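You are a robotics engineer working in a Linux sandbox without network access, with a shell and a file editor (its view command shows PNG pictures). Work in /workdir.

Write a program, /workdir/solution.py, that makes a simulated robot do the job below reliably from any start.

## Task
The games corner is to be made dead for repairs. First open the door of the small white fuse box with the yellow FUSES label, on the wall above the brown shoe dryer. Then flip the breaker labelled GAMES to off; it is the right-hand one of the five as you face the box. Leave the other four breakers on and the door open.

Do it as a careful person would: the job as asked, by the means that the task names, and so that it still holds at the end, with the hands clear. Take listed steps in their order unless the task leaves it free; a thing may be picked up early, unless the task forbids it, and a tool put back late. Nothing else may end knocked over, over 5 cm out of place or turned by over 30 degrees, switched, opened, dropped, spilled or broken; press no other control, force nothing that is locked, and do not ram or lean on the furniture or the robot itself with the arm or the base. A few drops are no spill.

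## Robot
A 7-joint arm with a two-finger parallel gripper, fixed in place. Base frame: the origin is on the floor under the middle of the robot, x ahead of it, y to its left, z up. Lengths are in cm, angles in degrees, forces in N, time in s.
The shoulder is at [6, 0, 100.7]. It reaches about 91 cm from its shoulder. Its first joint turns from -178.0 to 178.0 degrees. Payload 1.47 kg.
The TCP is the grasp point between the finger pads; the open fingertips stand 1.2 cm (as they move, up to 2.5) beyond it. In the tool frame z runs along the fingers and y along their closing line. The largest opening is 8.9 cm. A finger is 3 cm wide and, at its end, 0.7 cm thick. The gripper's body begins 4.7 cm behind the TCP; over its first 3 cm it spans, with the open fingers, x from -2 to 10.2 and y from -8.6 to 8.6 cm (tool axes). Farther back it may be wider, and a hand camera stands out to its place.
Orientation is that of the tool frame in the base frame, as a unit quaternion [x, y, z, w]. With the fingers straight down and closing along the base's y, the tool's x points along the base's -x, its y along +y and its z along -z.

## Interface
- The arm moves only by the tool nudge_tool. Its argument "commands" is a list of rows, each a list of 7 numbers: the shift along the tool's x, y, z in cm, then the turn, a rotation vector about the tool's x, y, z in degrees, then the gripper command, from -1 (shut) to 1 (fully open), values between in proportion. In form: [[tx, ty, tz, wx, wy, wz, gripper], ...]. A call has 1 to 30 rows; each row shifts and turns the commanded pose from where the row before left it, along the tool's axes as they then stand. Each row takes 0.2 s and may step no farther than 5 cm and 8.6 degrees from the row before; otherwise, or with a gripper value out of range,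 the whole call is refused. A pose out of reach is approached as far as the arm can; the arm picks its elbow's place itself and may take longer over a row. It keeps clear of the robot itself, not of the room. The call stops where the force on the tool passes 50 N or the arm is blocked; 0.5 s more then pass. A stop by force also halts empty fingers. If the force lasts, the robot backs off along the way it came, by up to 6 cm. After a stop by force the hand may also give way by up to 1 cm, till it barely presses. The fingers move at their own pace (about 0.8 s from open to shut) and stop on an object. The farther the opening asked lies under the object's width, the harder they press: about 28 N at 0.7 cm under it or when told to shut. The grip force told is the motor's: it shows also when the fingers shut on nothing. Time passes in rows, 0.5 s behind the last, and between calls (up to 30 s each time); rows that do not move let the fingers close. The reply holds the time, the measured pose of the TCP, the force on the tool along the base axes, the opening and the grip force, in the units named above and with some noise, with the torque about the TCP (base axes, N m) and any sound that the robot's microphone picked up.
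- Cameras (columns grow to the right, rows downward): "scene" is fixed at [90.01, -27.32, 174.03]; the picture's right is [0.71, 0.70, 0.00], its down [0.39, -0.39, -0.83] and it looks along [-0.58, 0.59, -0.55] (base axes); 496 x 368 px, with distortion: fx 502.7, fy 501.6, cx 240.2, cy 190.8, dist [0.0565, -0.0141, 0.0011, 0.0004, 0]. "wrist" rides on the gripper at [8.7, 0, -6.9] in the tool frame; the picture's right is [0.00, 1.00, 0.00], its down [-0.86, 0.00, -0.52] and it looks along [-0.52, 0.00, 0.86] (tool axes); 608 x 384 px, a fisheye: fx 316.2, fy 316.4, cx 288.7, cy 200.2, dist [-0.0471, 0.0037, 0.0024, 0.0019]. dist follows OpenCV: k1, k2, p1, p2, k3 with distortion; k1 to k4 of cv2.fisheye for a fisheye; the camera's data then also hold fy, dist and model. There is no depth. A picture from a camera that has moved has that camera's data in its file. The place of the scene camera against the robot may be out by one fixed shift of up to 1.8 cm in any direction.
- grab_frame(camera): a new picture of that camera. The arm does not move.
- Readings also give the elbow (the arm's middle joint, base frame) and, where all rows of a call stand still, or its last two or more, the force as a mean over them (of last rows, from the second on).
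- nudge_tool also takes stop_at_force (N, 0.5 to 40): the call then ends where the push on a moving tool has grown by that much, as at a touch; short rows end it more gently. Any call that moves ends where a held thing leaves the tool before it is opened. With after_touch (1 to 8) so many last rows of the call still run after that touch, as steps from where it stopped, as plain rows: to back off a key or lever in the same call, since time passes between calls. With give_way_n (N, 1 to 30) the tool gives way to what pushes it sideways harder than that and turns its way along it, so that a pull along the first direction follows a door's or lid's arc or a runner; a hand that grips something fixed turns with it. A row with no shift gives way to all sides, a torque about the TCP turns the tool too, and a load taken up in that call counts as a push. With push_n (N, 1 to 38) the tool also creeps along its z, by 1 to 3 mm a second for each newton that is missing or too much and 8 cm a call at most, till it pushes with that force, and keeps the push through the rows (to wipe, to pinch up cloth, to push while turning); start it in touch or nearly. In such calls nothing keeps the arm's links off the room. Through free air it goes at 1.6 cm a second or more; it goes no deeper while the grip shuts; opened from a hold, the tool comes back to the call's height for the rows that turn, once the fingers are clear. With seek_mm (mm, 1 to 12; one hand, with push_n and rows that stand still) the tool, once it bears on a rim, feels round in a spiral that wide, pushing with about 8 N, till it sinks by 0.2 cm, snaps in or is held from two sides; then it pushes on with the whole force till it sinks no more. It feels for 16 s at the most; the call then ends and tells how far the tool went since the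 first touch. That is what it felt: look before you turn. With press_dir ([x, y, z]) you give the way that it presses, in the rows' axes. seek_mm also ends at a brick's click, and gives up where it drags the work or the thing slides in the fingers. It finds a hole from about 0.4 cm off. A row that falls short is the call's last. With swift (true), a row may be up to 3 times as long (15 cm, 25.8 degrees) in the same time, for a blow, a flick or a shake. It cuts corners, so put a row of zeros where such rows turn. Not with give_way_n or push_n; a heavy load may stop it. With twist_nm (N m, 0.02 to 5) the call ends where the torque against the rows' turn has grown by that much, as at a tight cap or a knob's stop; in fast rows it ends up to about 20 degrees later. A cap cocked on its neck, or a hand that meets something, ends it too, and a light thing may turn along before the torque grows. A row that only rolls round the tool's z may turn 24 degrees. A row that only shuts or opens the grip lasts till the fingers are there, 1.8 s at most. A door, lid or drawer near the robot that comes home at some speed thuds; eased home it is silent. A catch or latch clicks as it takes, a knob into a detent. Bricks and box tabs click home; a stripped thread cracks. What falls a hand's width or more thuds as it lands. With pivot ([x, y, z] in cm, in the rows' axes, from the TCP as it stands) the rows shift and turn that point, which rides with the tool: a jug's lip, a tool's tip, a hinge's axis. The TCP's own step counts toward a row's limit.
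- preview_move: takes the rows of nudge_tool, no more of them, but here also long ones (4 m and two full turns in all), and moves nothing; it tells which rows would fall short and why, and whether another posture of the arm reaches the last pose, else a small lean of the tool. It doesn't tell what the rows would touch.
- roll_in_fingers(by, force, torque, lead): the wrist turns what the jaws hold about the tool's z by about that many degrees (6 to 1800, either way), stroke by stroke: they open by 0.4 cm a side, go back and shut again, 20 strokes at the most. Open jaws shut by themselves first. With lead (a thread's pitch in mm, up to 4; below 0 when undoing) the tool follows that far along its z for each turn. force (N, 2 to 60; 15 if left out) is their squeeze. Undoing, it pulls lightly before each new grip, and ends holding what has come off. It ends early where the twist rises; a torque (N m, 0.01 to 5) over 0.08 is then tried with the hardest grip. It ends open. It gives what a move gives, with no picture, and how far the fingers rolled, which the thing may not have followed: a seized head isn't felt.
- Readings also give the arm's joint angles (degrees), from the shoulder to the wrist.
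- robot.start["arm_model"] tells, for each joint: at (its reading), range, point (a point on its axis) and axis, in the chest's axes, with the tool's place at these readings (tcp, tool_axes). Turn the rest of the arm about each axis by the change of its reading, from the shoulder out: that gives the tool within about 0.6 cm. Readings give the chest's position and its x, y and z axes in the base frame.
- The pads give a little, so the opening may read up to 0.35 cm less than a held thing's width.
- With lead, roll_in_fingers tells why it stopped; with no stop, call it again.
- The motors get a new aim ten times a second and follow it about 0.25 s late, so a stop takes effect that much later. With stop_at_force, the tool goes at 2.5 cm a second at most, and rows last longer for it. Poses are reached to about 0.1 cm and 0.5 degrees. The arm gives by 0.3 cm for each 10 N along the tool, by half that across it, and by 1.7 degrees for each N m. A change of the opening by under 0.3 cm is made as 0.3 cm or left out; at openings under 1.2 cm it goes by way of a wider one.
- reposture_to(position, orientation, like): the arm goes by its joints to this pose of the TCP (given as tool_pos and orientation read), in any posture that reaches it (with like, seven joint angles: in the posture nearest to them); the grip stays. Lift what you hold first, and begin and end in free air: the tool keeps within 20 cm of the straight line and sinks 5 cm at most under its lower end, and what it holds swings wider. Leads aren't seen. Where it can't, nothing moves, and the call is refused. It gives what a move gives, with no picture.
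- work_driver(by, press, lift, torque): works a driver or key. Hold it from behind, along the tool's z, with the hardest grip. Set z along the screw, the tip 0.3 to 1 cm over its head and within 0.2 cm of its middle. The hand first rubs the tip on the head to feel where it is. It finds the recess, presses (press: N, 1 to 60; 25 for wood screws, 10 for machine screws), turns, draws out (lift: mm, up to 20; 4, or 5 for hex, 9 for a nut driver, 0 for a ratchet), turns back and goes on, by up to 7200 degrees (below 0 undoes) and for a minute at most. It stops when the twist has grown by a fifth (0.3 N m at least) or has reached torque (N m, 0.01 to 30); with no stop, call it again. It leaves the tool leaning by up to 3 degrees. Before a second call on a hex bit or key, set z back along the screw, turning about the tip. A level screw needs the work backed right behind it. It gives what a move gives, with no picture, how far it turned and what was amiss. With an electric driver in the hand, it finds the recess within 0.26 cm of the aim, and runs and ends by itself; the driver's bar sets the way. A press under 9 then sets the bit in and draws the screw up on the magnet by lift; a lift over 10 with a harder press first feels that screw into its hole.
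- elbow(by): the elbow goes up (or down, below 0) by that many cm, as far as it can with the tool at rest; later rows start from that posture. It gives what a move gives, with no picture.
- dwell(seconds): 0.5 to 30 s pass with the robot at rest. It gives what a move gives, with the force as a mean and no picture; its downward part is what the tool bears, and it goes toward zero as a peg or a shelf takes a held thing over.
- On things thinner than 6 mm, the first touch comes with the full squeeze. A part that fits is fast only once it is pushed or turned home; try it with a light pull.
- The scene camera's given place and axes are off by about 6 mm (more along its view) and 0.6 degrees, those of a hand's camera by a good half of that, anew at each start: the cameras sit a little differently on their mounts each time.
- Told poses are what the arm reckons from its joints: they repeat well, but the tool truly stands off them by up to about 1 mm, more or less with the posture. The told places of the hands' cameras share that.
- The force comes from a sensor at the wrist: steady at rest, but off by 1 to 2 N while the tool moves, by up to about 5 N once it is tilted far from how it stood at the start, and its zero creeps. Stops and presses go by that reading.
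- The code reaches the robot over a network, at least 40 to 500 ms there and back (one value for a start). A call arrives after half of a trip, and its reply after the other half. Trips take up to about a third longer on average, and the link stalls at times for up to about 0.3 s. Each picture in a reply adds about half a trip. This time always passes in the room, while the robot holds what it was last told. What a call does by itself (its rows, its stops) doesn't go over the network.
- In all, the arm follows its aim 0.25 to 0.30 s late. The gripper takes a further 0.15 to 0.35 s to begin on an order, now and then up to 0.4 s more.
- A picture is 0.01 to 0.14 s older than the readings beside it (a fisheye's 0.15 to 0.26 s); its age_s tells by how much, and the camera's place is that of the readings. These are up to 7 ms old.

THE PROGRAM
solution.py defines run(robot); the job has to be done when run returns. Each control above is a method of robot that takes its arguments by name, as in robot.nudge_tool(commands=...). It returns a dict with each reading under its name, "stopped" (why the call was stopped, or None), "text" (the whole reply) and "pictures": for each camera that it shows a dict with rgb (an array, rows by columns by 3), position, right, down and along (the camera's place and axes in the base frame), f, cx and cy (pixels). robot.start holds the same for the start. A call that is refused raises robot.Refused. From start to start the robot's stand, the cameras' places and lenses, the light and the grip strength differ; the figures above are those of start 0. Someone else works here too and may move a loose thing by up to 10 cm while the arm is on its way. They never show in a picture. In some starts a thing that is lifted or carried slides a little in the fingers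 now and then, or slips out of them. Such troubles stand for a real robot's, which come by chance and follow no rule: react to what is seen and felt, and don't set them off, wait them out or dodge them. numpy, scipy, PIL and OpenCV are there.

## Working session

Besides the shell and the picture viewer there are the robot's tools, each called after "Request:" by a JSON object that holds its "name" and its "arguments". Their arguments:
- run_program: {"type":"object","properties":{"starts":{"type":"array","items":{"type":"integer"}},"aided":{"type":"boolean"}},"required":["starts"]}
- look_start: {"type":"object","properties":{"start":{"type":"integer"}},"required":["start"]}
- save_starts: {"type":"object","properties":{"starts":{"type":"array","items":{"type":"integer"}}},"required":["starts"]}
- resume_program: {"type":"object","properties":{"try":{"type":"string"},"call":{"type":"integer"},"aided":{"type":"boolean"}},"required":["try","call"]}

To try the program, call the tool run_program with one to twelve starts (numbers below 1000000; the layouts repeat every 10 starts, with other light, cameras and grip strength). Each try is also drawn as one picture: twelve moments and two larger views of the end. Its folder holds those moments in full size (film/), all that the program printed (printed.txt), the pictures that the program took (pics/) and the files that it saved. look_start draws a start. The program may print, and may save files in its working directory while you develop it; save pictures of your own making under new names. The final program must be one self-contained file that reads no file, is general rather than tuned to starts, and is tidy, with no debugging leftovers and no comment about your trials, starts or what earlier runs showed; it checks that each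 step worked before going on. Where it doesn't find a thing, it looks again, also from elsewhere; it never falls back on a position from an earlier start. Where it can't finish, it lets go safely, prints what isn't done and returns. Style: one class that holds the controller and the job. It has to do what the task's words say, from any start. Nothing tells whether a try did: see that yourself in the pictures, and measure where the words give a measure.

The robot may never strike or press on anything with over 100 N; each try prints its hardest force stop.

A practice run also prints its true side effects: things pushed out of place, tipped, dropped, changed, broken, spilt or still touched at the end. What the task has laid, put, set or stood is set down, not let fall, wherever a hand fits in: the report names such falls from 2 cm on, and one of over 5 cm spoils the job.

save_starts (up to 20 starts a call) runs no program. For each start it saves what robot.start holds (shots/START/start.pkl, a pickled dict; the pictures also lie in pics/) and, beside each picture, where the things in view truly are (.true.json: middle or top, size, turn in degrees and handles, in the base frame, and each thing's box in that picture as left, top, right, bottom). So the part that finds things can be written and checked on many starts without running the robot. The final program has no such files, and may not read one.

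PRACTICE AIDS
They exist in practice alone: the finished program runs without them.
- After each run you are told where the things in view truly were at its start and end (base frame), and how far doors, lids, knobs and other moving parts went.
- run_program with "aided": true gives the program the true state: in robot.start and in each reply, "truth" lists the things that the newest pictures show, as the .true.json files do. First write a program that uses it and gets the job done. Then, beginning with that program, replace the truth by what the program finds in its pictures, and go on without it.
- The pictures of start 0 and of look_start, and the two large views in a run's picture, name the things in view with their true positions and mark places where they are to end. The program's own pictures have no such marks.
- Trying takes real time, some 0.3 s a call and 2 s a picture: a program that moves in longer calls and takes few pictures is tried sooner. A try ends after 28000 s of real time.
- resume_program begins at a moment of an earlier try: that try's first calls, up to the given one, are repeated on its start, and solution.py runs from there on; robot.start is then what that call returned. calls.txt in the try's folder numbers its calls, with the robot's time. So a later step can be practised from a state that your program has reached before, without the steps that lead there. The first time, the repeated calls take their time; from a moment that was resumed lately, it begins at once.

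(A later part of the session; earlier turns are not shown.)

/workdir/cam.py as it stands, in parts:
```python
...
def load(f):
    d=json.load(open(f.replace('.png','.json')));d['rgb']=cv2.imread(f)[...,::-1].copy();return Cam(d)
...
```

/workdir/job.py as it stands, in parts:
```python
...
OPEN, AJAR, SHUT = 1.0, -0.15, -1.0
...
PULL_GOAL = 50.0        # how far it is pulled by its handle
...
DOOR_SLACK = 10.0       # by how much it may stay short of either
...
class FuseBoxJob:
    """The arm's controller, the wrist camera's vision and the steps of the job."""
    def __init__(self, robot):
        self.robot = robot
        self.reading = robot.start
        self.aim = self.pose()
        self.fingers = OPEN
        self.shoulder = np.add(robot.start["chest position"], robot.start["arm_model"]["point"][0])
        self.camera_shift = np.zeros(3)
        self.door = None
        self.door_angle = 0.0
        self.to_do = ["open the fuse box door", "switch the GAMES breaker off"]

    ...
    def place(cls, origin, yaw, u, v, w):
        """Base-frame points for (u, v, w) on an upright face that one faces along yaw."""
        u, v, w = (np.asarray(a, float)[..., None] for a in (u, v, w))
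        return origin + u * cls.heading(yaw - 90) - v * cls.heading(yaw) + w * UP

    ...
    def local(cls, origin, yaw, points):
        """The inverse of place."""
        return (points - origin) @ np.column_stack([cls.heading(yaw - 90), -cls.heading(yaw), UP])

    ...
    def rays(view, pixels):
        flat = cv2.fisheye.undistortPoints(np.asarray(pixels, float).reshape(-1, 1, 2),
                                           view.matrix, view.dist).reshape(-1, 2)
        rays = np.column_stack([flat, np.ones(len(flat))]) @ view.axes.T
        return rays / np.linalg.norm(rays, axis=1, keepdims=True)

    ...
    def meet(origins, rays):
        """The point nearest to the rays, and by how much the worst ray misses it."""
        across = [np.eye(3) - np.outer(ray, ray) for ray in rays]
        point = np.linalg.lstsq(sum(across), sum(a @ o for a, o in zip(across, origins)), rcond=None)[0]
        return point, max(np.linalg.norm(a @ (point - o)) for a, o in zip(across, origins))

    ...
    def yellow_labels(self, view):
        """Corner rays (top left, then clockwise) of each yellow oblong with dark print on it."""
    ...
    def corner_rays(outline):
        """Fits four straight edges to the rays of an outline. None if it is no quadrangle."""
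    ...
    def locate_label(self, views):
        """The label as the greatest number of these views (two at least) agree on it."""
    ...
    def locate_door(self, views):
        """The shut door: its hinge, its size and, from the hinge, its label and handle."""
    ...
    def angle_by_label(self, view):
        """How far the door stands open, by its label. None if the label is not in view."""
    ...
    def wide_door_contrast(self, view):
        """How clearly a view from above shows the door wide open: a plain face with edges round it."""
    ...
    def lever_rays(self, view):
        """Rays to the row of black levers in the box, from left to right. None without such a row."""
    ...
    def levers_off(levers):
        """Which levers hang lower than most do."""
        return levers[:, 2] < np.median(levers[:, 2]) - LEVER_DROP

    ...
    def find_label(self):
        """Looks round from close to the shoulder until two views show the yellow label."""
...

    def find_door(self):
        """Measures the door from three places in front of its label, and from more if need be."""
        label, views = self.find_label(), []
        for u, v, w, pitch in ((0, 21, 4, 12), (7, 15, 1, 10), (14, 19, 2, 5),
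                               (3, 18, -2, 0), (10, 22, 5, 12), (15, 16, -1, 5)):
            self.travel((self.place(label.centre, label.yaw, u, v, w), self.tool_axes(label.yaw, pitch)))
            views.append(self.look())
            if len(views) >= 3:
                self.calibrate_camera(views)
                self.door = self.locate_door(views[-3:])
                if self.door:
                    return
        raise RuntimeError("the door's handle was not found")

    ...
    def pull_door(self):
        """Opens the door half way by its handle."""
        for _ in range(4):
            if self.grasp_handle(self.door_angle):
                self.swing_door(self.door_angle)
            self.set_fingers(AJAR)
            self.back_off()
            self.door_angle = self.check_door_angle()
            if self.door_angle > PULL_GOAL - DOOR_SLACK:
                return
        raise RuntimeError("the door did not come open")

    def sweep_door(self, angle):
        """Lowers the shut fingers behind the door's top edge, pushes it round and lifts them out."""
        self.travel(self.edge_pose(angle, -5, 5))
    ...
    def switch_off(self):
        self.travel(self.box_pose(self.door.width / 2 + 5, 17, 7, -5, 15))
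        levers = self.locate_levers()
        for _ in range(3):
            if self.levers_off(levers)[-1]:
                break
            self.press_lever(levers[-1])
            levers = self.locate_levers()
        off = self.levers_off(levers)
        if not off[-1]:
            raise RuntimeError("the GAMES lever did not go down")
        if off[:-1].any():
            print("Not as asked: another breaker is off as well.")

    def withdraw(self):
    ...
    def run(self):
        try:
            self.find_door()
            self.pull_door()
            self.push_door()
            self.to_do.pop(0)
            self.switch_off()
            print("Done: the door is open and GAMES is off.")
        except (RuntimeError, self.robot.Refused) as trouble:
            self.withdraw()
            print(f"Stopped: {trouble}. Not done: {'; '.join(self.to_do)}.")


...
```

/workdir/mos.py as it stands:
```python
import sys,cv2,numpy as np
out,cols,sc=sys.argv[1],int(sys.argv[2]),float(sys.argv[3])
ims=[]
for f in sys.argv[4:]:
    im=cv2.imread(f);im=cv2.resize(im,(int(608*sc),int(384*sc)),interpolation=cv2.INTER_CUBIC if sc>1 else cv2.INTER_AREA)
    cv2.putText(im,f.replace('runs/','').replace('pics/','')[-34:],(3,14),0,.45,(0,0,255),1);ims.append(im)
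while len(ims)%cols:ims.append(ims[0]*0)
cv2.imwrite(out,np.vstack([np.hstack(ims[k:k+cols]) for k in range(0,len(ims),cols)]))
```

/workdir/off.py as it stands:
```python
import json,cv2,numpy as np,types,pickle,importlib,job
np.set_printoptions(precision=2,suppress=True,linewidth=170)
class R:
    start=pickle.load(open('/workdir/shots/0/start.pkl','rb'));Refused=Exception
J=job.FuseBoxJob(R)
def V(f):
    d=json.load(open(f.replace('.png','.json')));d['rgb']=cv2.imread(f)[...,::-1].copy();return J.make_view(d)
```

Request:
{"name": "run_program", "arguments": {"starts": [20,21,22,23,24,25,26,27,28,29]}}

```text
start 20: the program ran to its end; ended at 130 s after 62 calls; force stops 0; side effects: none; picture: runs/013_start20/film.png
truly, at the start (base frame, cm): fuse box door middle [61.8, 31.0, 120.0], turned to 0.0 degrees (shut 0.0, open 120.0)
truly, at the end (base frame, cm): fuse box door middle [34.9, 34.7, 120.0], turned to 102.8 degrees (shut 0.0, open 120.0); games breaker middle [71.3, 25.3, 119.4], turned to -28.0 degrees (shut -28.0, open 28.0); care breaker middle [63.8, 33.4, 120.6], turned to 28.0 degrees (shut -28.0, open 28.0); air breaker middle [67.5, 29.3, 120.6], turned to 28.0 degrees (shut -28.0, open 28.0); bench breaker middle [60.0, 37.4, 120.6], turned to 28.0 degrees (shut -28.0, open 28.0); cardio breaker middle [56.3, 41.4, 120.6], turned to 28.0 degrees (shut -28.0, open 28.0); gel dispenser lever middle [84.2, 4.6, 146.4], turned to -0.0 degrees (shut 0.0, open 14.0)
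truly, parts that move: fuse box door turns from 0 (shut) to 120 (open) degrees: 0 at the start, 0 to 102.8 on the way, 102.8 at the end; gel dispenser lever turns from 0 (shut) to 14 (open) degrees: -0 at the start, -0 to -0 on the way, -0 at the end; fresh air fan dial turns from -75 (shut) to 75 (open) degrees: -75 at the start, -75 to -75 on the way, -75 at the end; games breaker turns from -28 (shut) to 28 (open) degrees: 28 at the start, -28 to 28 on the way, -28 at the end; cardio breaker turns from -28 (shut) to 28 (open) degrees: 28 at the start, 28 to 28 on the way, 28 at the end; bench breaker turns from -28 (shut) to 28 (open) degrees: 28 at the start, 28 to 28 on the way, 28 at the end; care breaker turns from -28 (shut) to 28 (open) degrees: 28 at the start, 28 to 28 on the way, 28 at the end; air breaker turns from -28 (shut) to 28 (open) degrees: 28 at the start, 28 to 28 on the way, 28 at the end
Done: the door is open and GAMES is off.

start 21: the program ran to its end; ended at 146 s after 63 calls; force stops 0; side effects: none; picture: runs/013_start21/film.png
truly, at the start (base frame, cm): fuse box door middle [60.4, 36.1, 120.0], turned to 0.0 degrees (shut 0.0, open 120.0)
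truly, at the end (base frame, cm): fuse box door middle [33.6, 40.1, 120.0], turned to 102.8 degrees (shut 0.0, open 120.0); games breaker middle [69.8, 30.2, 119.4], turned to -28.0 degrees (shut -28.0, open 28.0); care breaker middle [62.5, 38.4, 120.6], turned to 28.0 degrees (shut -28.0, open 28.0); air breaker middle [66.2, 34.3, 120.6], turned to 28.0 degrees (shut -28.0, open 28.0); bench breaker middle [58.8, 42.5, 120.6], turned to 28.0 degrees (shut -28.0, open 28.0); cardio breaker middle [55.1, 46.5, 120.6], turned to 28.0 degrees (shut -28.0, open 28.0); gel dispenser lever middle [82.5, 9.3, 146.4], turned to -0.0 degrees (shut 0.0, open 14.0)
truly, parts that move: fuse box door turns from 0 (shut) to 120 (open) degrees: 0 at the start, 0 to 102.8 on the way, 102.8 at the end; gel dispenser lever turns from 0 (shut) to 14 (open) degrees: -0 at the start, -0 to -0 on the way, -0 at the end; fresh air fan dial turns from -75 (shut) to 75 (open) degrees: -75 at the start, -75 to -75 on the way, -75 at the end; games breaker turns from -28 (shut) to 28 (open) degrees: 28 at the start, -28 to 28 on the way, -28 at the end; cardio breaker turns from -28 (shut) to 28 (open) degrees: 28 at the start, 28 to 28 on the way, 28 at the end; bench breaker turns from -28 (shut) to 28 (open) degrees: 28 at the start, 28 to 28 on the way, 28 at the end; care breaker turns from -28 (shut) to 28 (open) degrees: 28 at the start, 28 to 28 on the way, 28 at the end; air breaker turns from -28 (shut) to 28 (open) degrees: 28 at the start, 28 to 28 on the way, 28 at the end
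Done: the door is open and GAMES is off.

start 22: the program ran to its end; ended at 125 s after 63 calls; force stops 0; side effects: none; picture: runs/013_start22/film.png
truly, at the start (base frame, cm): fuse box door middle [59.3, 32.5, 120.0], turned to 0.0 degrees (shut 0.0, open 120.0)
truly, at the end (base frame, cm): fuse box door middle [32.8, 35.9, 120.0], turned to 100.7 degrees (shut 0.0, open 120.0); games breaker middle [68.7, 26.6, 119.4], turned to -28.0 degrees (shut -28.0, open 28.0); care breaker middle [61.3, 34.8, 120.6], turned to 28.0 degrees (shut -28.0, open 28.0); air breaker middle [65.0, 30.7, 120.6], turned to 28.0 degrees (shut -28.0, open 28.0); bench breaker middle [57.6, 38.8, 120.6], turned to 28.0 degrees (shut -28.0, open 28.0); cardio breaker middle [53.9, 42.9, 120.6], turned to 28.0 degrees (shut -28.0, open 28.0); gel dispenser lever middle [81.4, 5.7, 146.4], turned to -0.0 degrees (shut 0.0, open 14.0)
truly, parts that move: fuse box door turns from 0 (shut) to 120 (open) degrees: 0 at the start, 0 to 100.7 on the way, 100.7 at the end; gel dispenser lever turns from 0 (shut) to 14 (open) degrees: -0 at the start, -0 to -0 on the way, -0 at the end; fresh air fan dial turns from -75 (shut) to 75 (open) degrees: -75 at the start, -75 to -75 on the way, -75 at the end; games breaker turns from -28 (shut) to 28 (open) degrees: 28 at the start, -28 to 28 on the way, -28 at the end; cardio breaker turns from -28 (shut) to 28 (open) degrees: 28 at the start, 28 to 28 on the way, 28 at the end; bench breaker turns from -28 (shut) to 28 (open) degrees: 28 at the start, 28 to 28 on the way, 28 at the end; care breaker turns from -28 (shut) to 28 (open) degrees: 28 at the start, 28 to 28 on the way, 28 at the end; air breaker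 turns from -28 (shut) to 28 (open) degrees: 28 at the start, 28 to 28 on the way, 28 at the end
Done: the door is open and GAMES is off.

start 23: the program ran to its end; ended at 129 s after 62 calls; force stops 0; side effects: none; picture: runs/013_start23/film.png
truly, at the start (base frame, cm): fuse box door middle [61.4, 30.0, 120.0], turned to 0.0 degrees (shut 0.0, open 120.0)
truly, at the end (base frame, cm): fuse box door middle [34.5, 34.0, 120.0], turned to 103.2 degrees (shut 0.0, open 120.0); games breaker middle [70.8, 24.1, 119.4], turned to -28.0 degrees (shut -28.0, open 28.0); care breaker middle [63.4, 32.3, 120.6], turned to 28.0 degrees (shut -28.0, open 28.0); air breaker middle [67.1, 28.2, 120.6], turned to 28.0 degrees (shut -28.0, open 28.0); bench breaker middle [59.7, 36.3, 120.6], turned to 28.0 degrees (shut -28.0, open 28.0); cardio breaker middle [56.0, 40.4, 120.6], turned to 28.0 degrees (shut -28.0, open 28.0); gel dispenser lever middle [83.5, 3.3, 146.4], turned to -0.0 degrees (shut 0.0, open 14.0)
truly, parts that move: fuse box door turns from 0 (shut) to 120 (open) degrees: 0 at the start, 0 to 103.2 on the way, 103.2 at the end; gel dispenser lever turns from 0 (shut) to 14 (open) degrees: -0 at the start, -0 to -0 on the way, -0 at the end; fresh air fan dial turns from -75 (shut) to 75 (open) degrees: -75 at the start, -75 to -75 on the way, -75 at the end; games breaker turns from -28 (shut) to 28 (open) degrees: 28 at the start, -28 to 28 on the way, -28 at the end; cardio breaker turns from -28 (shut) to 28 (open) degrees: 28 at the start, 28 to 28 on the way, 28 at the end; bench breaker turns from -28 (shut) to 28 (open) degrees: 28 at the start, 28 to 28 on the way, 28 at the end; care breaker turns from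 -28 (shut) to 28 (open) degrees: 28 at the start, 28 to 28 on the way, 28 at the end; air breaker turns from -28 (shut) to 28 (open) degrees: 28 at the start, 28 to 28 on the way, 28 at the end
Done: the door is open and GAMES is off.

start 24: the program ran to its end; ended at 114 s after 63 calls; force stops 0; side effects: none; picture: runs/013_start24/film.png
truly, at the start (base frame, cm): fuse box door middle [57.0, 41.1, 120.0], turned to 0.0 degrees (shut 0.0, open 120.0)
truly, at the end (base frame, cm): fuse box door middle [30.1, 41.5, 120.0], turned to 101.3 degrees (shut 0.0, open 120.0); games breaker middle [67.0, 36.4, 119.4], turned to -28.0 degrees (shut -28.0, open 28.0); care breaker middle [58.7, 43.6, 120.6], turned to 28.0 degrees (shut -28.0, open 28.0); air breaker middle [62.8, 40.0, 120.6], turned to 28.0 degrees (shut -28.0, open 28.0); bench breaker middle [54.5, 47.2, 120.6], turned to 28.0 degrees (shut -28.0, open 28.0); cardio breaker middle [50.4, 50.8, 120.6], turned to 28.0 degrees (shut -28.0, open 28.0); gel dispenser lever middle [82.1, 17.1, 146.4], turned to -0.0 degrees (shut 0.0, open 14.0)
truly, parts that move: fuse box door turns from 0 (shut) to 120 (open) degrees: 0 at the start, 0 to 101.3 on the way, 101.3 at the end; gel dispenser lever turns from 0 (shut) to 14 (open) degrees: -0 at the start, -0 to -0 on the way, -0 at the end; fresh air fan dial turns from -75 (shut) to 75 (open) degrees: -75 at the start, -75 to -75 on the way, -75 at the end; games breaker turns from -28 (shut) to 28 (open) degrees: 28 at the start, -28 to 28 on the way, -28 at the end; cardio breaker turns from -28 (shut) to 28 (open) degrees: 28 at the start, 28 to 28 on the way, 28 at the end; bench breaker turns from -28 (shut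) to 28 (open) degrees: 28 at the start, 28 to 28 on the way, 28 at the end; care breaker turns from -28 (shut) to 28 (open) degrees: 28 at the start, 28 to 28 on the way, 28 at the end; air breaker turns from -28 (shut) to 28 (open) degrees: 28 at the start, 28 to 28 on the way, 28 at the end
Done: the door is open and GAMES is off.

start 25: the program ran to its end; ended at 126 s after 62 calls; force stops 0; side effects: none; picture: runs/013_start25/film.png
truly, at the start (base frame, cm): fuse box door middle [54.0, 30.8, 120.0], turned to 0.0 degrees (shut 0.0, open 120.0); gel dispenser lever middle [74.8, 3.1, 146.4], turned to -0.0 degrees (shut 0.0, open 14.0)
truly, at the end (base frame, cm): fuse box door middle [27.4, 35.9, 120.0], turned to 102.3 degrees (shut 0.0, open 120.0); games breaker middle [63.1, 24.6, 119.4], turned to -28.0 degrees (shut -28.0, open 28.0); care breaker middle [56.1, 33.0, 120.6], turned to 28.0 degrees (shut -28.0, open 28.0); air breaker middle [59.6, 28.8, 120.6], turned to 28.0 degrees (shut -28.0, open 28.0); bench breaker middle [52.6, 37.3, 120.6], turned to 28.0 degrees (shut -28.0, open 28.0); cardio breaker middle [49.1, 41.5, 120.6], turned to 28.0 degrees (shut -28.0, open 28.0); gel dispenser lever middle [74.8, 3.1, 146.4], turned to -0.0 degrees (shut 0.0, open 14.0)
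truly, parts that move: fuse box door turns from 0 (shut) to 120 (open) degrees: 0 at the start, 0 to 102.3 on the way, 102.3 at the end; gel dispenser lever turns from 0 (shut) to 14 (open) degrees: -0 at the start, -0 to -0 on the way, -0 at the end; games breaker turns from -28 (shut) to 28 (open) degrees: 28 at the start, -28 to 28 on the way, -28 at the end; cardio breaker turns from -28 (shut) to 28 (open) degrees: 28 at the start, 28 to 28 on the way, 28 at the end; bench breaker turns from -28 (shut) to 28 (open) degrees: 28 at the start, 28 to 28 on the way, 28 at the end; care breaker turns from -28 (shut) to 28 (open) degrees: 28 at the start, 28 to 28 on the way, 28 at the end; fresh air fan dial turns from -75 (shut) to 75 (open) degrees: -75 at the start, -75 to -75 on the way, -75 at the end; air breaker turns from -28 (shut) to 28 (open) degrees: 28 at the start, 28 to 28 on the way, 28 at the end
Done: the door is open and GAMES is off.

start 26: the program ran to its end; ended at 114 s after 62 calls; force stops 0; side effects: none; picture: runs/013_start26/film.png
truly, at the start (base frame, cm): fuse box door middle [60.8, 24.2, 120.0], turned to 0.0 degrees (shut 0.0, open 120.0)
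truly, at the end (base frame, cm): fuse box door middle [34.4, 28.9, 120.0], turned to 100.8 degrees (shut 0.0, open 120.0); games breaker middle [69.9, 18.0, 119.4], turned to -28.0 degrees (shut -28.0, open 28.0); care breaker middle [62.9, 26.5, 120.6], turned to 28.0 degrees (shut -28.0, open 28.0); air breaker middle [66.4, 22.2, 120.6], turned to 28.0 degrees (shut -28.0, open 28.0); bench breaker middle [59.4, 30.7, 120.6], turned to 28.0 degrees (shut -28.0, open 28.0); cardio breaker middle [55.8, 34.9, 120.6], turned to 28.0 degrees (shut -28.0, open 28.0); gel dispenser lever middle [81.7, -3.4, 146.4], turned to -0.0 degrees (shut 0.0, open 14.0)
truly, parts that move: fuse box door turns from 0 (shut) to 120 (open) degrees: 0 at the start, 0 to 100.8 on the way, 100.8 at the end; gel dispenser lever turns from 0 (shut) to 14 (open) degrees: -0 at the start, -0 to -0 on the way, -0 at the end; fresh air fan dial turns from -75 (shut) to 75 (open) degrees: -75 at the start, -75 to -75 on the way, -75 at the end; games breaker turns from -28 (shut) to 28 (open) degrees: 28 at the start, -28 to 28 on the way, -28 at the end; cardio breaker turns from -28 (shut) to 28 (open) degrees: 28 at the start, 28 to 28 on the way, 28 at the end; bench breaker turns from -28 (shut) to 28 (open) degrees: 28 at the start, 28 to 28 on the way, 28 at the end; care breaker turns from -28 (shut) to 28 (open) degrees: 28 at the start, 28 to 28 on the way, 28 at the end; air breaker turns from -28 (shut) to 28 (open) degrees: 28 at the start, 28 to 28 on the way, 28 at the end
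Done: the door is open and GAMES is off.

start 27: the program ran to its end; ended at 114 s after 63 calls; force stops 0; side effects: none; picture: runs/013_start27/film.png
truly, at the start (base frame, cm): fuse box door middle [61.3, 35.8, 120.0], turned to 0.0 degrees (shut 0.0, open 120.0)
truly, at the end (base frame, cm): fuse box door middle [34.7, 38.9, 120.0], turned to 101.5 degrees (shut 0.0, open 120.0); games breaker middle [70.9, 30.2, 119.4], turned to -28.0 degrees (shut -28.0, open 28.0); care breaker middle [63.3, 38.2, 120.6], turned to 28.0 degrees (shut -28.0, open 28.0); air breaker middle [67.1, 34.2, 120.6], turned to 28.0 degrees (shut -28.0, open 28.0); bench breaker middle [59.5, 42.2, 120.6], turned to 28.0 degrees (shut -28.0, open 28.0); cardio breaker middle [55.8, 46.2, 120.6], turned to 28.0 degrees (shut -28.0, open 28.0); gel dispenser lever middle [84.0, 9.6, 146.4], turned to -0.0 degrees (shut 0.0, open 14.0)
truly, parts that move: fuse box door turns from 0 (shut) to 120 (open) degrees: 0 at the start, 0 to 101.5 on the way, 101.5 at the end; gel dispenser lever turns from 0 (shut) to 14 (open) degrees: -0 at the start, -0 to -0 on the way, -0 at the end; fresh air fan dial turns from -75 (shut) to 75 (open) degrees: -75 at the start, -75 to -75 on the way, -75 at the end; games breaker turns from -28 (shut) to 28 (open) degrees: 28 at the start, -28 to 28 on the way, -28 at the end; cardio breaker turns from -28 (shut) to 28 (open) degrees: 28 at the start, 28 to 28 on the way, 28 at the end; bench breaker turns from -28 (shut) to 28 (open) degrees: 28 at the start, 28 to 28 on the way, 28 at the end; care breaker turns from -28 (shut) to 28 (open) degrees: 28 at the start, 28 to 28 on the way, 28 at the end; air breaker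 turns from -28 (shut) to 28 (open) degrees: 28 at the start, 28 to 28 on the way, 28 at the end
Done: the door is open and GAMES is off.

start 28: the program ran to its end; ended at 129 s after 61 calls; force stops 0; side effects: none; picture: runs/013_start28/film.png
truly, at the start (base frame, cm): fuse box door middle [60.4, 31.2, 120.0], turned to 0.0 degrees (shut 0.0, open 120.0)
truly, at the end (base frame, cm): fuse box door middle [33.7, 35.7, 120.0], turned to 102.8 degrees (shut 0.0, open 120.0); games breaker middle [69.7, 25.2, 119.4], turned to -28.0 degrees (shut -28.0, open 28.0); care breaker middle [62.5, 33.5, 120.6], turned to 28.0 degrees (shut -28.0, open 28.0); air breaker middle [66.1, 29.3, 120.6], turned to 28.0 degrees (shut -28.0, open 28.0); bench breaker middle [58.9, 37.6, 120.6], turned to 28.0 degrees (shut -28.0, open 28.0); cardio breaker middle [55.3, 41.8, 120.6], turned to 28.0 degrees (shut -28.0, open 28.0); gel dispenser lever middle [82.0, 4.0, 146.4], turned to -0.0 degrees (shut 0.0, open 14.0)
truly, parts that move: fuse box door turns from 0 (shut) to 120 (open) degrees: 0 at the start, 0 to 102.8 on the way, 102.8 at the end; gel dispenser lever turns from 0 (shut) to 14 (open) degrees: -0 at the start, -0 to -0 on the way, -0 at the end; fresh air fan dial turns from -75 (shut) to 75 (open) degrees: -75 at the start, -75 to -75 on the way, -75 at the end; games breaker turns from -28 (shut) to 28 (open) degrees: 28 at the start, -28 to 28 on the way, -28 at the end; cardio breaker turns from -28 (shut) to 28 (open) degrees: 28 at the start, 28 to 28 on the way, 28 at the end; bench breaker turns from -28 (shut) to 28 (open) degrees: 28 at the start, 28 to 28 on the way, 28 at the end; care breaker turns from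 -28 (shut) to 28 (open) degrees: 28 at the start, 28 to 28 on the way, 28 at the end; air breaker turns from -28 (shut) to 28 (open) degrees: 28 at the start, 28 to 28 on the way, 28 at the end
Done: the door is open and GAMES is off.

start 29: the program ran to its end; ended at 112 s after 63 calls; force stops 0; side effects: none; picture: runs/013_start29/film.png
truly, at the start (base frame, cm): fuse box door middle [53.3, 36.6, 120.0], turned to 0.0 degrees (shut 0.0, open 120.0)
truly, at the end (base frame, cm): fuse box door middle [26.2, 36.4, 120.0], turned to 102.3 degrees (shut 0.0, open 120.0); games breaker middle [63.4, 32.2, 119.4], turned to -28.0 degrees (shut -28.0, open 28.0); care breaker middle [54.9, 39.2, 120.6], turned to 28.0 degrees (shut -28.0, open 28.0); air breaker middle [59.2, 35.7, 120.6], turned to 28.0 degrees (shut -28.0, open 28.0); bench breaker middle [50.7, 42.7, 120.6], turned to 28.0 degrees (shut -28.0, open 28.0); cardio breaker middle [46.4, 46.1, 120.6], turned to 28.0 degrees (shut -28.0, open 28.0); gel dispenser lever middle [79.1, 13.5, 146.4], turned to -0.0 degrees (shut 0.0, open 14.0)
truly, parts that move: fuse box door turns from 0 (shut) to 120 (open) degrees: 0 at the start, 0 to 102.3 on the way, 102.3 at the end; gel dispenser lever turns from 0 (shut) to 14 (open) degrees: -0 at the start, -0 to -0 on the way, -0 at the end; fresh air fan dial turns from -75 (shut) to 75 (open) degrees: -75 at the start, -75 to -75 on the way, -75 at the end; games breaker turns from -28 (shut) to 28 (open) degrees: 28 at the start, -28 to 28 on the way, -28 at the end; cardio breaker turns from -28 (shut) to 28 (open) degrees: 28 at the start, 28 to 28 on the way, 28 at the end; bench breaker turns from -28 (shut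) to 28 (open) degrees: 28 at the start, 28 to 28 on the way, 28 at the end; care breaker turns from -28 (shut) to 28 (open) degrees: 28 at the start, 28 to 28 on the way, 28 at the end; air breaker turns from -28 (shut) to 28 (open) degrees: 28 at the start, 28 to 28 on the way, 28 at the end
Done: the door is open and GAMES is off.
```

```bash
cd /workdir && python3 summ.py 013; fs=""; for s in 20 21 22 23 24 25 26 27 28 29; do fs="$fs $(ls runs/013_start$s/pics/*wrist.png | tail -1)"; done; python3 mos.py my/m.png 4 0.6 $fs
```

```text
20 views 3 3 4 cal [-0.11  0.01  0.52] herr [0.08 0.18 0.3 ] W 33.9 top 12.8 hd [29.88  3.6 ] Fsw 3 ang ['50.5'] con [0.39]
     touches 1 depth 2.35 gap 0.99 u 28.05 Fp 13 sink 1.68 True before [ 0.11  0.07  0.    0.   -0.06] after [ 0.01  0.   -0.06  0.02 -0.85] qmax [130  66  85 154  44 110  78]
21 views 3 3 4 cal [ 0.18 -0.1   0.36] herr [0.3  0.14 0.15] W 33.9 top 13.5 hd [29.89  3.7 ] Fsw 3 ang ['50.25'] con [0.41]
     touches 1 depth 2.13 gap 0.96 u 28.00 Fp 13 sink 1.72 True before [ 0.04 -0.04  0.    0.1  -0.02] after [ 0.07 -0.02  0.    0.02 -0.84] qmax [118  68  94 151 150 143 159]
22 views 3 3 4 cal [ 0.16 -0.17  0.38] herr [ 0.26 -0.18  0.31] W 33.7 top 13.6 hd [29.71  3.9 ] Fsw 2 ang ['50.75'] con [0.39]
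     touches 1 depth 2.02 gap 1.07 u 27.91 Fp 16 sink 1.73 True before [-0.07  0.    0.    0.05  0.1 ] after [ 0.    0.04 -0.02  0.1  -0.75] qmax [127  68  86 153  36 143  51]
23 views 3 3 4 cal [ 0.23 -0.18 -0.02] herr [0.18 0.2  0.26] W 33.9 top 13.6 hd [29.77  3.8 ] Fsw 5 ang ['50.75'] con [0.44]
     touches 1 depth 2.02 gap 0.98 u 28.00 Fp 14 sink 1.73 True before [ 0.02  0.   -0.02  0.05 -0.08] after [ 0.15  0.09 -0.04  0.   -0.87] qmax [127  67  92 153  33 111  52]
24 views 3 3 4 cal [ 0.35 -0.06  0.72] herr [0.11 0.01 0.13] W 33.8 top 12.8 hd [29.8  3.6] Fsw 5 ang ['50.5'] con [0.43]
     touches 1 depth 1.96 gap 1.15 u 27.86 Fp 12 sink 1.70 True before [ 0.    0.01 -0.09  0.07 -0.01] after [ 0.08  0.   -0.03  0.08 -0.82] qmax [126  67  94 151 144 142 155]
25 views 3 3 4 cal [-0.16 -0.19  0.5 ] herr [0.17 0.   0.12] W 33.8 top 12.9 hd [29.84  3.7 ] Fsw 3 ang ['50.25'] con [0.39]
     touches 1 depth 2.04 gap 0.89 u 28.03 Fp 17 sink 1.76 True before [ 0.05  0.02 -0.08  0.   -0.05] after [ 0.09  0.    0.    0.03 -0.85] qmax [107  79  65 160  70 142  64]
26 views 3 3 4 cal [ 0.02 -0.21  0.18] herr [-0.02 -0.11 -0.1 ] W 33.7 top 12.9 hd [29.84  3.7 ] Fsw 2 ang ['50.5'] con [0.47]
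     touches 1 depth 2.20 gap 1.03 u 28.09 Fp 11 sink 1.67 True before [ 0.    0.   -0.02  0.07  0.04] after [-0.05  0.    0.    0.13 -0.75] qmax [117  85  96 153  72 143  56]
27 views 3 3 4 cal [ 0.12 -0.14 -0.06] herr [ 0.12 -0.09  0.45] W 33.6 top 13.3 hd [29.74  3.8 ] Fsw 4 ang ['51.0'] con [0.42]
     touches 1 depth 2.00 gap 1.14 u 27.94 Fp 17 sink 1.74 True before [-0.05 -0.03  0.    0.11  0.07] after [ 0.02  0.   -0.02  0.08 -0.62] qmax [138  59  92 149  54 144  54]
28 views 3 3 4 cal [ 0.16 -0.11  0.08] herr [0.4  0.39 0.22] W 33.9 top 12.9 hd [29.87  3.7 ] Fsw 4 ang ['50.5'] con [0.39]
     touches 1 depth 2.13 gap 0.89 u 28.14 Fp 10 sink 1.66 True before [ 0.12 -0.01  0.    0.04 -0.06] after [ 0.09  0.   -0.05  0.01 -0.92] qmax [133  73 112 149  75 143  67]
29 views 3 3 4 cal [-0.16 -0.32  0.83] herr [0.34 0.23 0.34] W 33.8 top 12.7 hd [29.9  3.6] Fsw 2 ang ['50.5'] con [0.41]
     touches 1 depth 1.93 gap 1.19 u 28.05 Fp 14 sink 1.69 True before [ 0.   -0.08 -0.01  0.    0.05] after [ 0.   -0.03  0.    0.11 -0.77] qmax [128  75  80 157  21 143  55]
```

View /workdir/my/m.png

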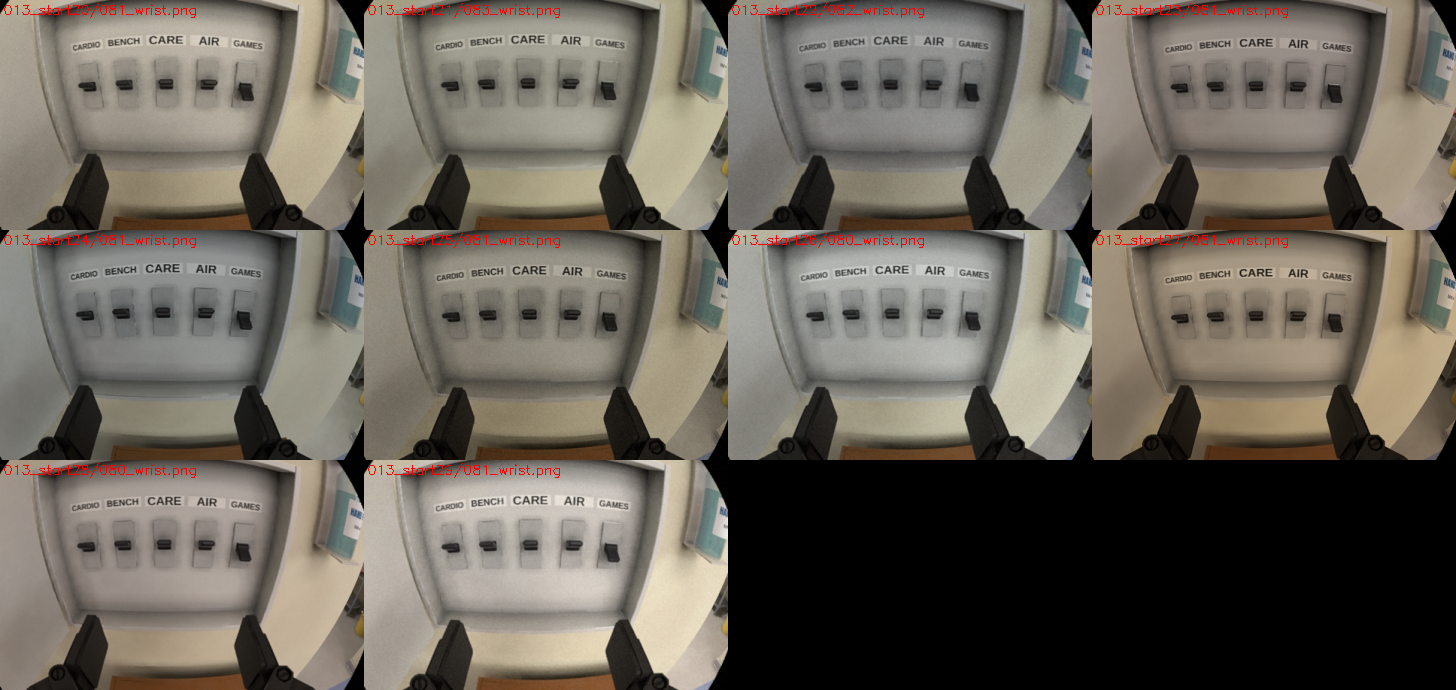

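```bash
cd /workdir && cp job.py job_v2.py && python3 - <<'EOF'
s=open('job.py').read()
def rep(a,b,n=1):
    global s
    assert s.count(a)==n,(a,s.count(a))
    s=s.replace(a,b)
rep('''    def find_door(self):
        """Measures the door from three places in front of its label, and from more if need be."""
        label, views = self.find_label(), []
''','''    def measure_door(self, label):
        """Measures the shut door from three places in front of its label, and from more if need be."""
        self.fingers, views = OPEN, []
''')
rep('''            if self.door_angle > PULL_GOAL - DOOR_SLACK:
                return
''','''            if self.door_angle > PULL_GOAL - DOOR_SLACK:
                return
            if self.door_angle < 2:
                self.measure_door(self.door.label)
                self.door_angle = 0.0
''')
rep('''        """Opens the door half way by its handle."""
''','''        """Opens the door half way by its handle; a door that stays shut is measured anew."""
''')
rep("            self.find_door()\n","            self.measure_door(self.find_label())\n")
rep('''            print("Not as asked: another breaker is off as well.")
''','''            raise RuntimeError("another breaker is off as well")
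''')
rep('"switch the GAMES breaker off"','"switch off the GAMES breaker and no other"')
rep("        except (RuntimeError, self.robot.Refused) as trouble:\n","        except Exception as trouble:\n")
open('job.py','w').write(s)
EOF
cat > t11.py <<'EOF'
from off import *
import glob,re,sys,collections
from multiprocessing import Pool
def aug(v,p,rng):
    x=v.rgb/255
    x=cv2.GaussianBlur(x,(0,0),p['blur']) if p['blur']>0.05 else x
    x=np.clip(x*p['gain']*p['cast'],0,1)**p['gam']*255+rng.normal(0,p['noise'],x.shape)
    v.rgb=np.clip(x,0,255).round().astype(np.float32);return v
def one(a):
    run,k=a;rng=np.random.default_rng(k*1000+int(run.split('start')[1]))
    p=dict(gain=float(np.exp(rng.uniform(-.6,.35))),cast=rng.uniform(.9,1.1,3),gam=rng.uniform(.85,1.2),blur=rng.uniform(0,1.1),noise=rng.uniform(0,6))
    s=int(run.split('start')[1]);st=dict(pickle.load(open(f'shots/{s%10}/start.pkl','rb')))
    piv=np.array(json.load(open(f'shots/{s%10}/pics/000_scene.true.json'))['things'][0]['pivot'])
    class RR: start=st;Refused=Exception
    j=job.FuseBoxJob(RR)
    fs=sorted(glob.glob(run+'/pics/*wrist.png'));Vs=[aug(V(f),p,rng) for f in fs[1:]]
    sh=np.array(re.findall(r'calibrate_camera \[(.*?)\]',open(run+'/log.txt').read())[-1].split(),float)
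    bad=[]
    if not j.locate_label(Vs[:3]):bad.append('label')
    for v in Vs:v.position+=v.axes@sh
    d=j.door=j.locate_door(Vs[3:6])
    if not d:return run,p,bad+['door'],None
    he=d.hinge-piv
    if abs(he).max()>.9 or abs(d.width-34)>1 or abs(d.top-13.1)>.8 or abs(d.handle[:2]-[29.85,3.7]).max()>.5:bad.append(f'doorfit {he} {d.width:.1f} {d.top:.1f} {d.handle}')
    a=j.angle_by_label(Vs[6])
    if a is None or abs(a-50.5)>3:bad.append(f'angle {a}')
    c=j.wide_door_contrast(Vs[7])
    if c<.27:bad.append(f'contrast {c}')
    L=[]
    for pair in (Vs[8:10],Vs[10:12]):
        r=[j.lever_rays(v) for v in pair]
        if any(x is None for x in r):bad.append('levers');continue
        pts,m=zip(*(j.meet([v.position for v in pair],x) for x in zip(*r)));l=j.local(d.hinge,d.yaw,np.array(pts));L.append(l)
        if max(m)>.3 or np.ptp(l[:,1])>1.5:bad.append(f'levermiss {max(m):.2f} {np.ptp(l[:,1]):.2f}')
    if len(L)==2:
        if j.levers_off(L[0]).any() or list(j.levers_off(L[1]))!=[0,0,0,0,1]:bad.append(f'state {L[0][:,2]} {L[1][:,2]}')
        return run,p,bad,[*j.local(piv,d.yaw,j.place(d.hinge,d.yaw,*L[0][4])),L[1][4,2]-np.median(L[1][:,2]),c]
    return run,p,bad,None
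if __name__=='__main__':
    jobs=[(r,k) for r in sorted(glob.glob('runs/013_start*')) for k in range(int(sys.argv[1]))]
    with Pool(4) as P:res=P.map(one,jobs)
    for run,p,bad,_ in res:
        if bad:print(run[-2:],{k:np.round(v,2).tolist() for k,v in p.items()},bad)
    X=np.array([r[3] for r in res if r[3]]);print(len(res),sum(bool(r[2]) for r in res),X.min(0),X.max(0))
EOF
nproc; time OMP_NUM_THREADS=1 python3 t11.py 15
```

```text
2
21 {'gain': 1.15, 'cast': [1.02, 1.04, 0.92], 'gam': 1.07, 'blur': 1.08, 'noise': 2.54} ['label']
22 {'gain': 0.78, 'cast': [0.94, 0.92, 1.03], 'gam': 1.01, 'blur': 1.09, 'noise': 5.11} ['label']
22 {'gain': 1.15, 'cast': [1.09, 0.95, 1.08], 'gam': 0.94, 'blur': 0.32, 'noise': 3.7} ['label']
22 {'gain': 1.08, 'cast': [1.05, 1.05, 0.94], 'gam': 0.86, 'blur': 0.95, 'noise': 5.55} ['label']
22 {'gain': 0.59, 'cast': [0.91, 1.03, 1.01], 'gam': 1.16, 'blur': 0.76, 'noise': 1.59} ['label']
25 {'gain': 0.64, 'cast': [0.9, 0.94, 0.97], 'gam': 0.85, 'blur': 0.21, 'noise': 5.95} ['label']
25 {'gain': 1.2, 'cast': [1.03, 0.93, 0.95], 'gam': 0.94, 'blur': 0.71, 'noise': 3.91} ['label']
25 {'gain': 1.18, 'cast': [0.9, 1.0, 0.92], 'gam': 0.94, 'blur': 0.94, 'noise': 1.82} ['label']
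25 {'gain': 1.28, 'cast': [1.01, 0.95, 1.09], 'gam': 0.92, 'blur': 0.34, 'noise': 4.3} ['label']
27 {'gain': 0.64, 'cast': [0.92, 1.06, 0.93], 'gam': 0.97, 'blur': 0.05, 'noise': 3.73} ['label']
27 {'gain': 1.09, 'cast': [1.08, 0.99, 0.94], 'gam': 0.91, 'blur': 0.53, 'noise': 4.39} ['label']
27 {'gain': 0.99, 'cast': [1.01, 0.94, 1.02], 'gam': 1.14, 'blur': 0.88, 'noise': 1.23} ['label']
150 12 [27.86 -4.68 -0.12 -0.94  0.33] [28.34 -3.31  0.52 -0.61  0.5 ]
real	1m3.333s
user	1m50.135s
sys	0m11.655s
```

```bash
cd /workdir && cat > t12.py <<'EOF'
from t11 import *
import inspect
def why(view):
    red, green, blue = np.moveaxis(cv2.GaussianBlur(view.rgb, (0, 0), 0.8), -1, 0)
    yellow = (np.minimum(red, green) - blue) / (np.maximum(red, green) + 15)
    mask = cv2.morphologyEx((yellow > 0.36).astype(np.uint8), cv2.MORPH_CLOSE, np.ones((3, 3), np.uint8))
    out=[]
    for c in cv2.findContours(mask, cv2.RETR_EXTERNAL, cv2.CHAIN_APPROX_NONE)[0]:
        h=cv2.convexHull(c);A=cv2.contourArea(h)
        if A<300:continue
        ins=cv2.fillConvexPoly(np.zeros_like(mask),h,1)>0
        out.append((cv2.boundingRect(c),int(A),round(cv2.contourArea(c)/A,2),round(float(np.mean(red[ins]<.6*np.percentile(red[ins],90))),2),J.corner_rays(J.rays(view,c[:,0])) is not None))
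    return out,mask
tiles=[]
for s in (21,22,25,27):
  run=f'runs/013_start{s}'
  for k in range(15):
    rng=np.random.default_rng(k*1000+s)
    p=dict(gain=float(np.exp(rng.uniform(-.6,.35))),cast=rng.uniform(.9,1.1,3),gam=rng.uniform(.85,1.2),blur=rng.uniform(0,1.1),noise=rng.uniform(0,6))
    Vs=[aug(V(f),p,rng) for f in sorted(glob.glob(run+'/pics/*wrist.png'))[1:4]]
    if not J.locate_label(Vs):
        print(s,k,[len(J.yellow_labels(v)) for v in Vs])
        for v in Vs[1:]:
            o,m=why(v);print('    ',o)
        if len(tiles)<6 and k>3:
            for v in Vs[1:]:tiles.append(v.rgb[...,::-1].astype(np.uint8))
cv2.imwrite('my/m.png',np.vstack([np.hstack(tiles[k:k+2]) for k in range(0,4,2)]))
EOF
python3 t12.py
```

```text
21 0 [0, 0, 1]
     [((506, 118, 32, 42), 864, 0.96, 0.03, False), ((101, 64, 126, 60), 3634, 0.94, 0.26, False)]
     [((590, 201, 18, 42), 485, 0.96, 0.02, False), ((330, 69, 125, 40), 3502, 0.95, 0.25, True)]
22 0 [0, 0, 1]
     [((513, 123, 27, 35), 572, 0.72, 0.0, False), ((115, 73, 135, 60), 3721, 0.92, 0.27, False)]
     [((354, 87, 127, 39), 3300, 0.93, 0.26, True)]
22 6 [0, 0, 1]
     [((518, 120, 23, 37), 512, 0.52, 0.0, False), ((116, 73, 134, 60), 3679, 0.93, 0.28, False)]
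     [((354, 87, 127, 39), 3248, 0.94, 0.27, True)]
22 10 [0, 0, 1]
     [((512, 119, 30, 39), 737, 0.95, 0.0, False), ((115, 72, 136, 61), 3923, 0.93, 0.23, False)]
     [((354, 86, 127, 40), 3461, 0.95, 0.21, True)]
22 12 [0, 0, 1]
     [((512, 120, 30, 38), 713, 0.94, 0.02, False), ((115, 72, 136, 61), 3932, 0.93, 0.29, False)]
     [((353, 86, 129, 40), 3479, 0.95, 0.29, True)]
25 0 [0, 0, 1]
     [((524, 134, 31, 40), 772, 0.92, 0.0, False), ((90, 107, 154, 66), 4790, 0.94, 0.28, False)]
     [((335, 114, 151, 46), 4495, 0.94, 0.27, True)]
25 1 [0, 0, 1]
     [((524, 134, 32, 40), 752, 0.93, 0.0, False), ((90, 107, 154, 66), 4761, 0.95, 0.29, False)]
     [((335, 114, 150, 45), 4427, 0.95, 0.28, True)]
25 3 [0, 0, 1]
     [((523, 133, 34, 42), 910, 0.96, 0.0, False), ((89, 106, 156, 68), 5046, 0.95, 0.27, False)]
     [((334, 114, 152, 46), 4695, 0.95, 0.26, True)]
25 11 [0, 0, 1]
     [((525, 135, 31, 39), 724, 0.85, 0.0, False), ((90, 107, 154, 66), 4714, 0.95, 0.29, False)]
     [((335, 115, 150, 44), 4377, 0.95, 0.29, True)]
27 3 [0, 1, 1]
     [((503, 109, 31, 43), 817, 0.91, 0.14, True), ((109, 59, 125, 61), 3536, 0.93, 0.26, False)]
     [((589, 189, 19, 42), 517, 0.94, 0.03, False), ((337, 67, 122, 37), 3331, 0.94, 0.26, True)]
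27 6 [0, 0, 1]
     [((504, 111, 29, 39), 701, 0.94, 0.09, False), ((110, 60, 123, 59), 3292, 0.93, 0.27, False)]
     [((590, 189, 18, 41), 437, 0.92, 0.0, True), ((338, 67, 120, 37), 3123, 0.93, 0.26, True)]
27 11 [0, 0, 1]
     [((505, 112, 27, 36), 603, 0.9, 0.15, False), ((110, 60, 123, 59), 3246, 0.93, 0.31, False)]
     [((591, 191, 17, 38), 385, 0.92, 0.0, False), ((338, 68, 120, 35), 3043, 0.94, 0.3, True)]
```

View /workdir/my/m.png

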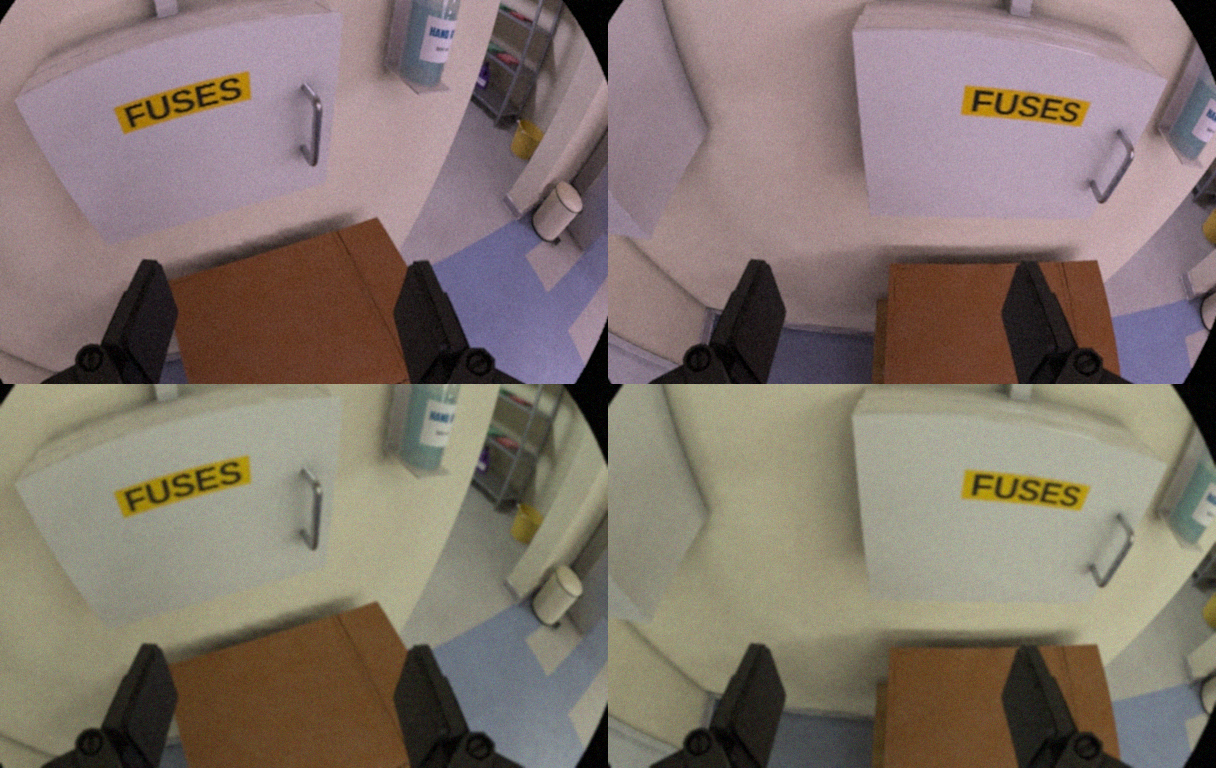

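```bash
cd /workdir && cat > t13.py <<'EOF'
from t11 import *
orig=cv2.approxPolyDP
def spy(*a):
    r=orig(*a)
    if cv2.contourArea(a[0])>20000:print('   vertices',len(r),r[:,0].round().tolist() if len(r)!=4 else '')
    return r
cv2.approxPolyDP=spy
for s,k in ((21,0),(22,6),(25,1),(27,6)):
    rng=np.random.default_rng(k*1000+s)
    p=dict(gain=float(np.exp(rng.uniform(-.6,.35))),cast=rng.uniform(.9,1.1,3),gam=rng.uniform(.85,1.2),blur=rng.uniform(0,1.1),noise=rng.uniform(0,6))
    Vs=[aug(V(f),p,rng) for f in sorted(glob.glob(f'runs/013_start{s}/pics/*wrist.png'))[1:4]]
    print(s,k,len(J.yellow_labels(Vs[1])))
EOF
python3 t13.py
```

```text
   vertices 5 [[197.0, 19.0], [168.0, 55.0], [-189.0, 37.0], [-206.0, -36.0], [180.0, -37.0]]
21 0 0
   vertices 4 
22 6 0
   vertices 4 
25 1 0
   vertices 4 
27 6 0
```

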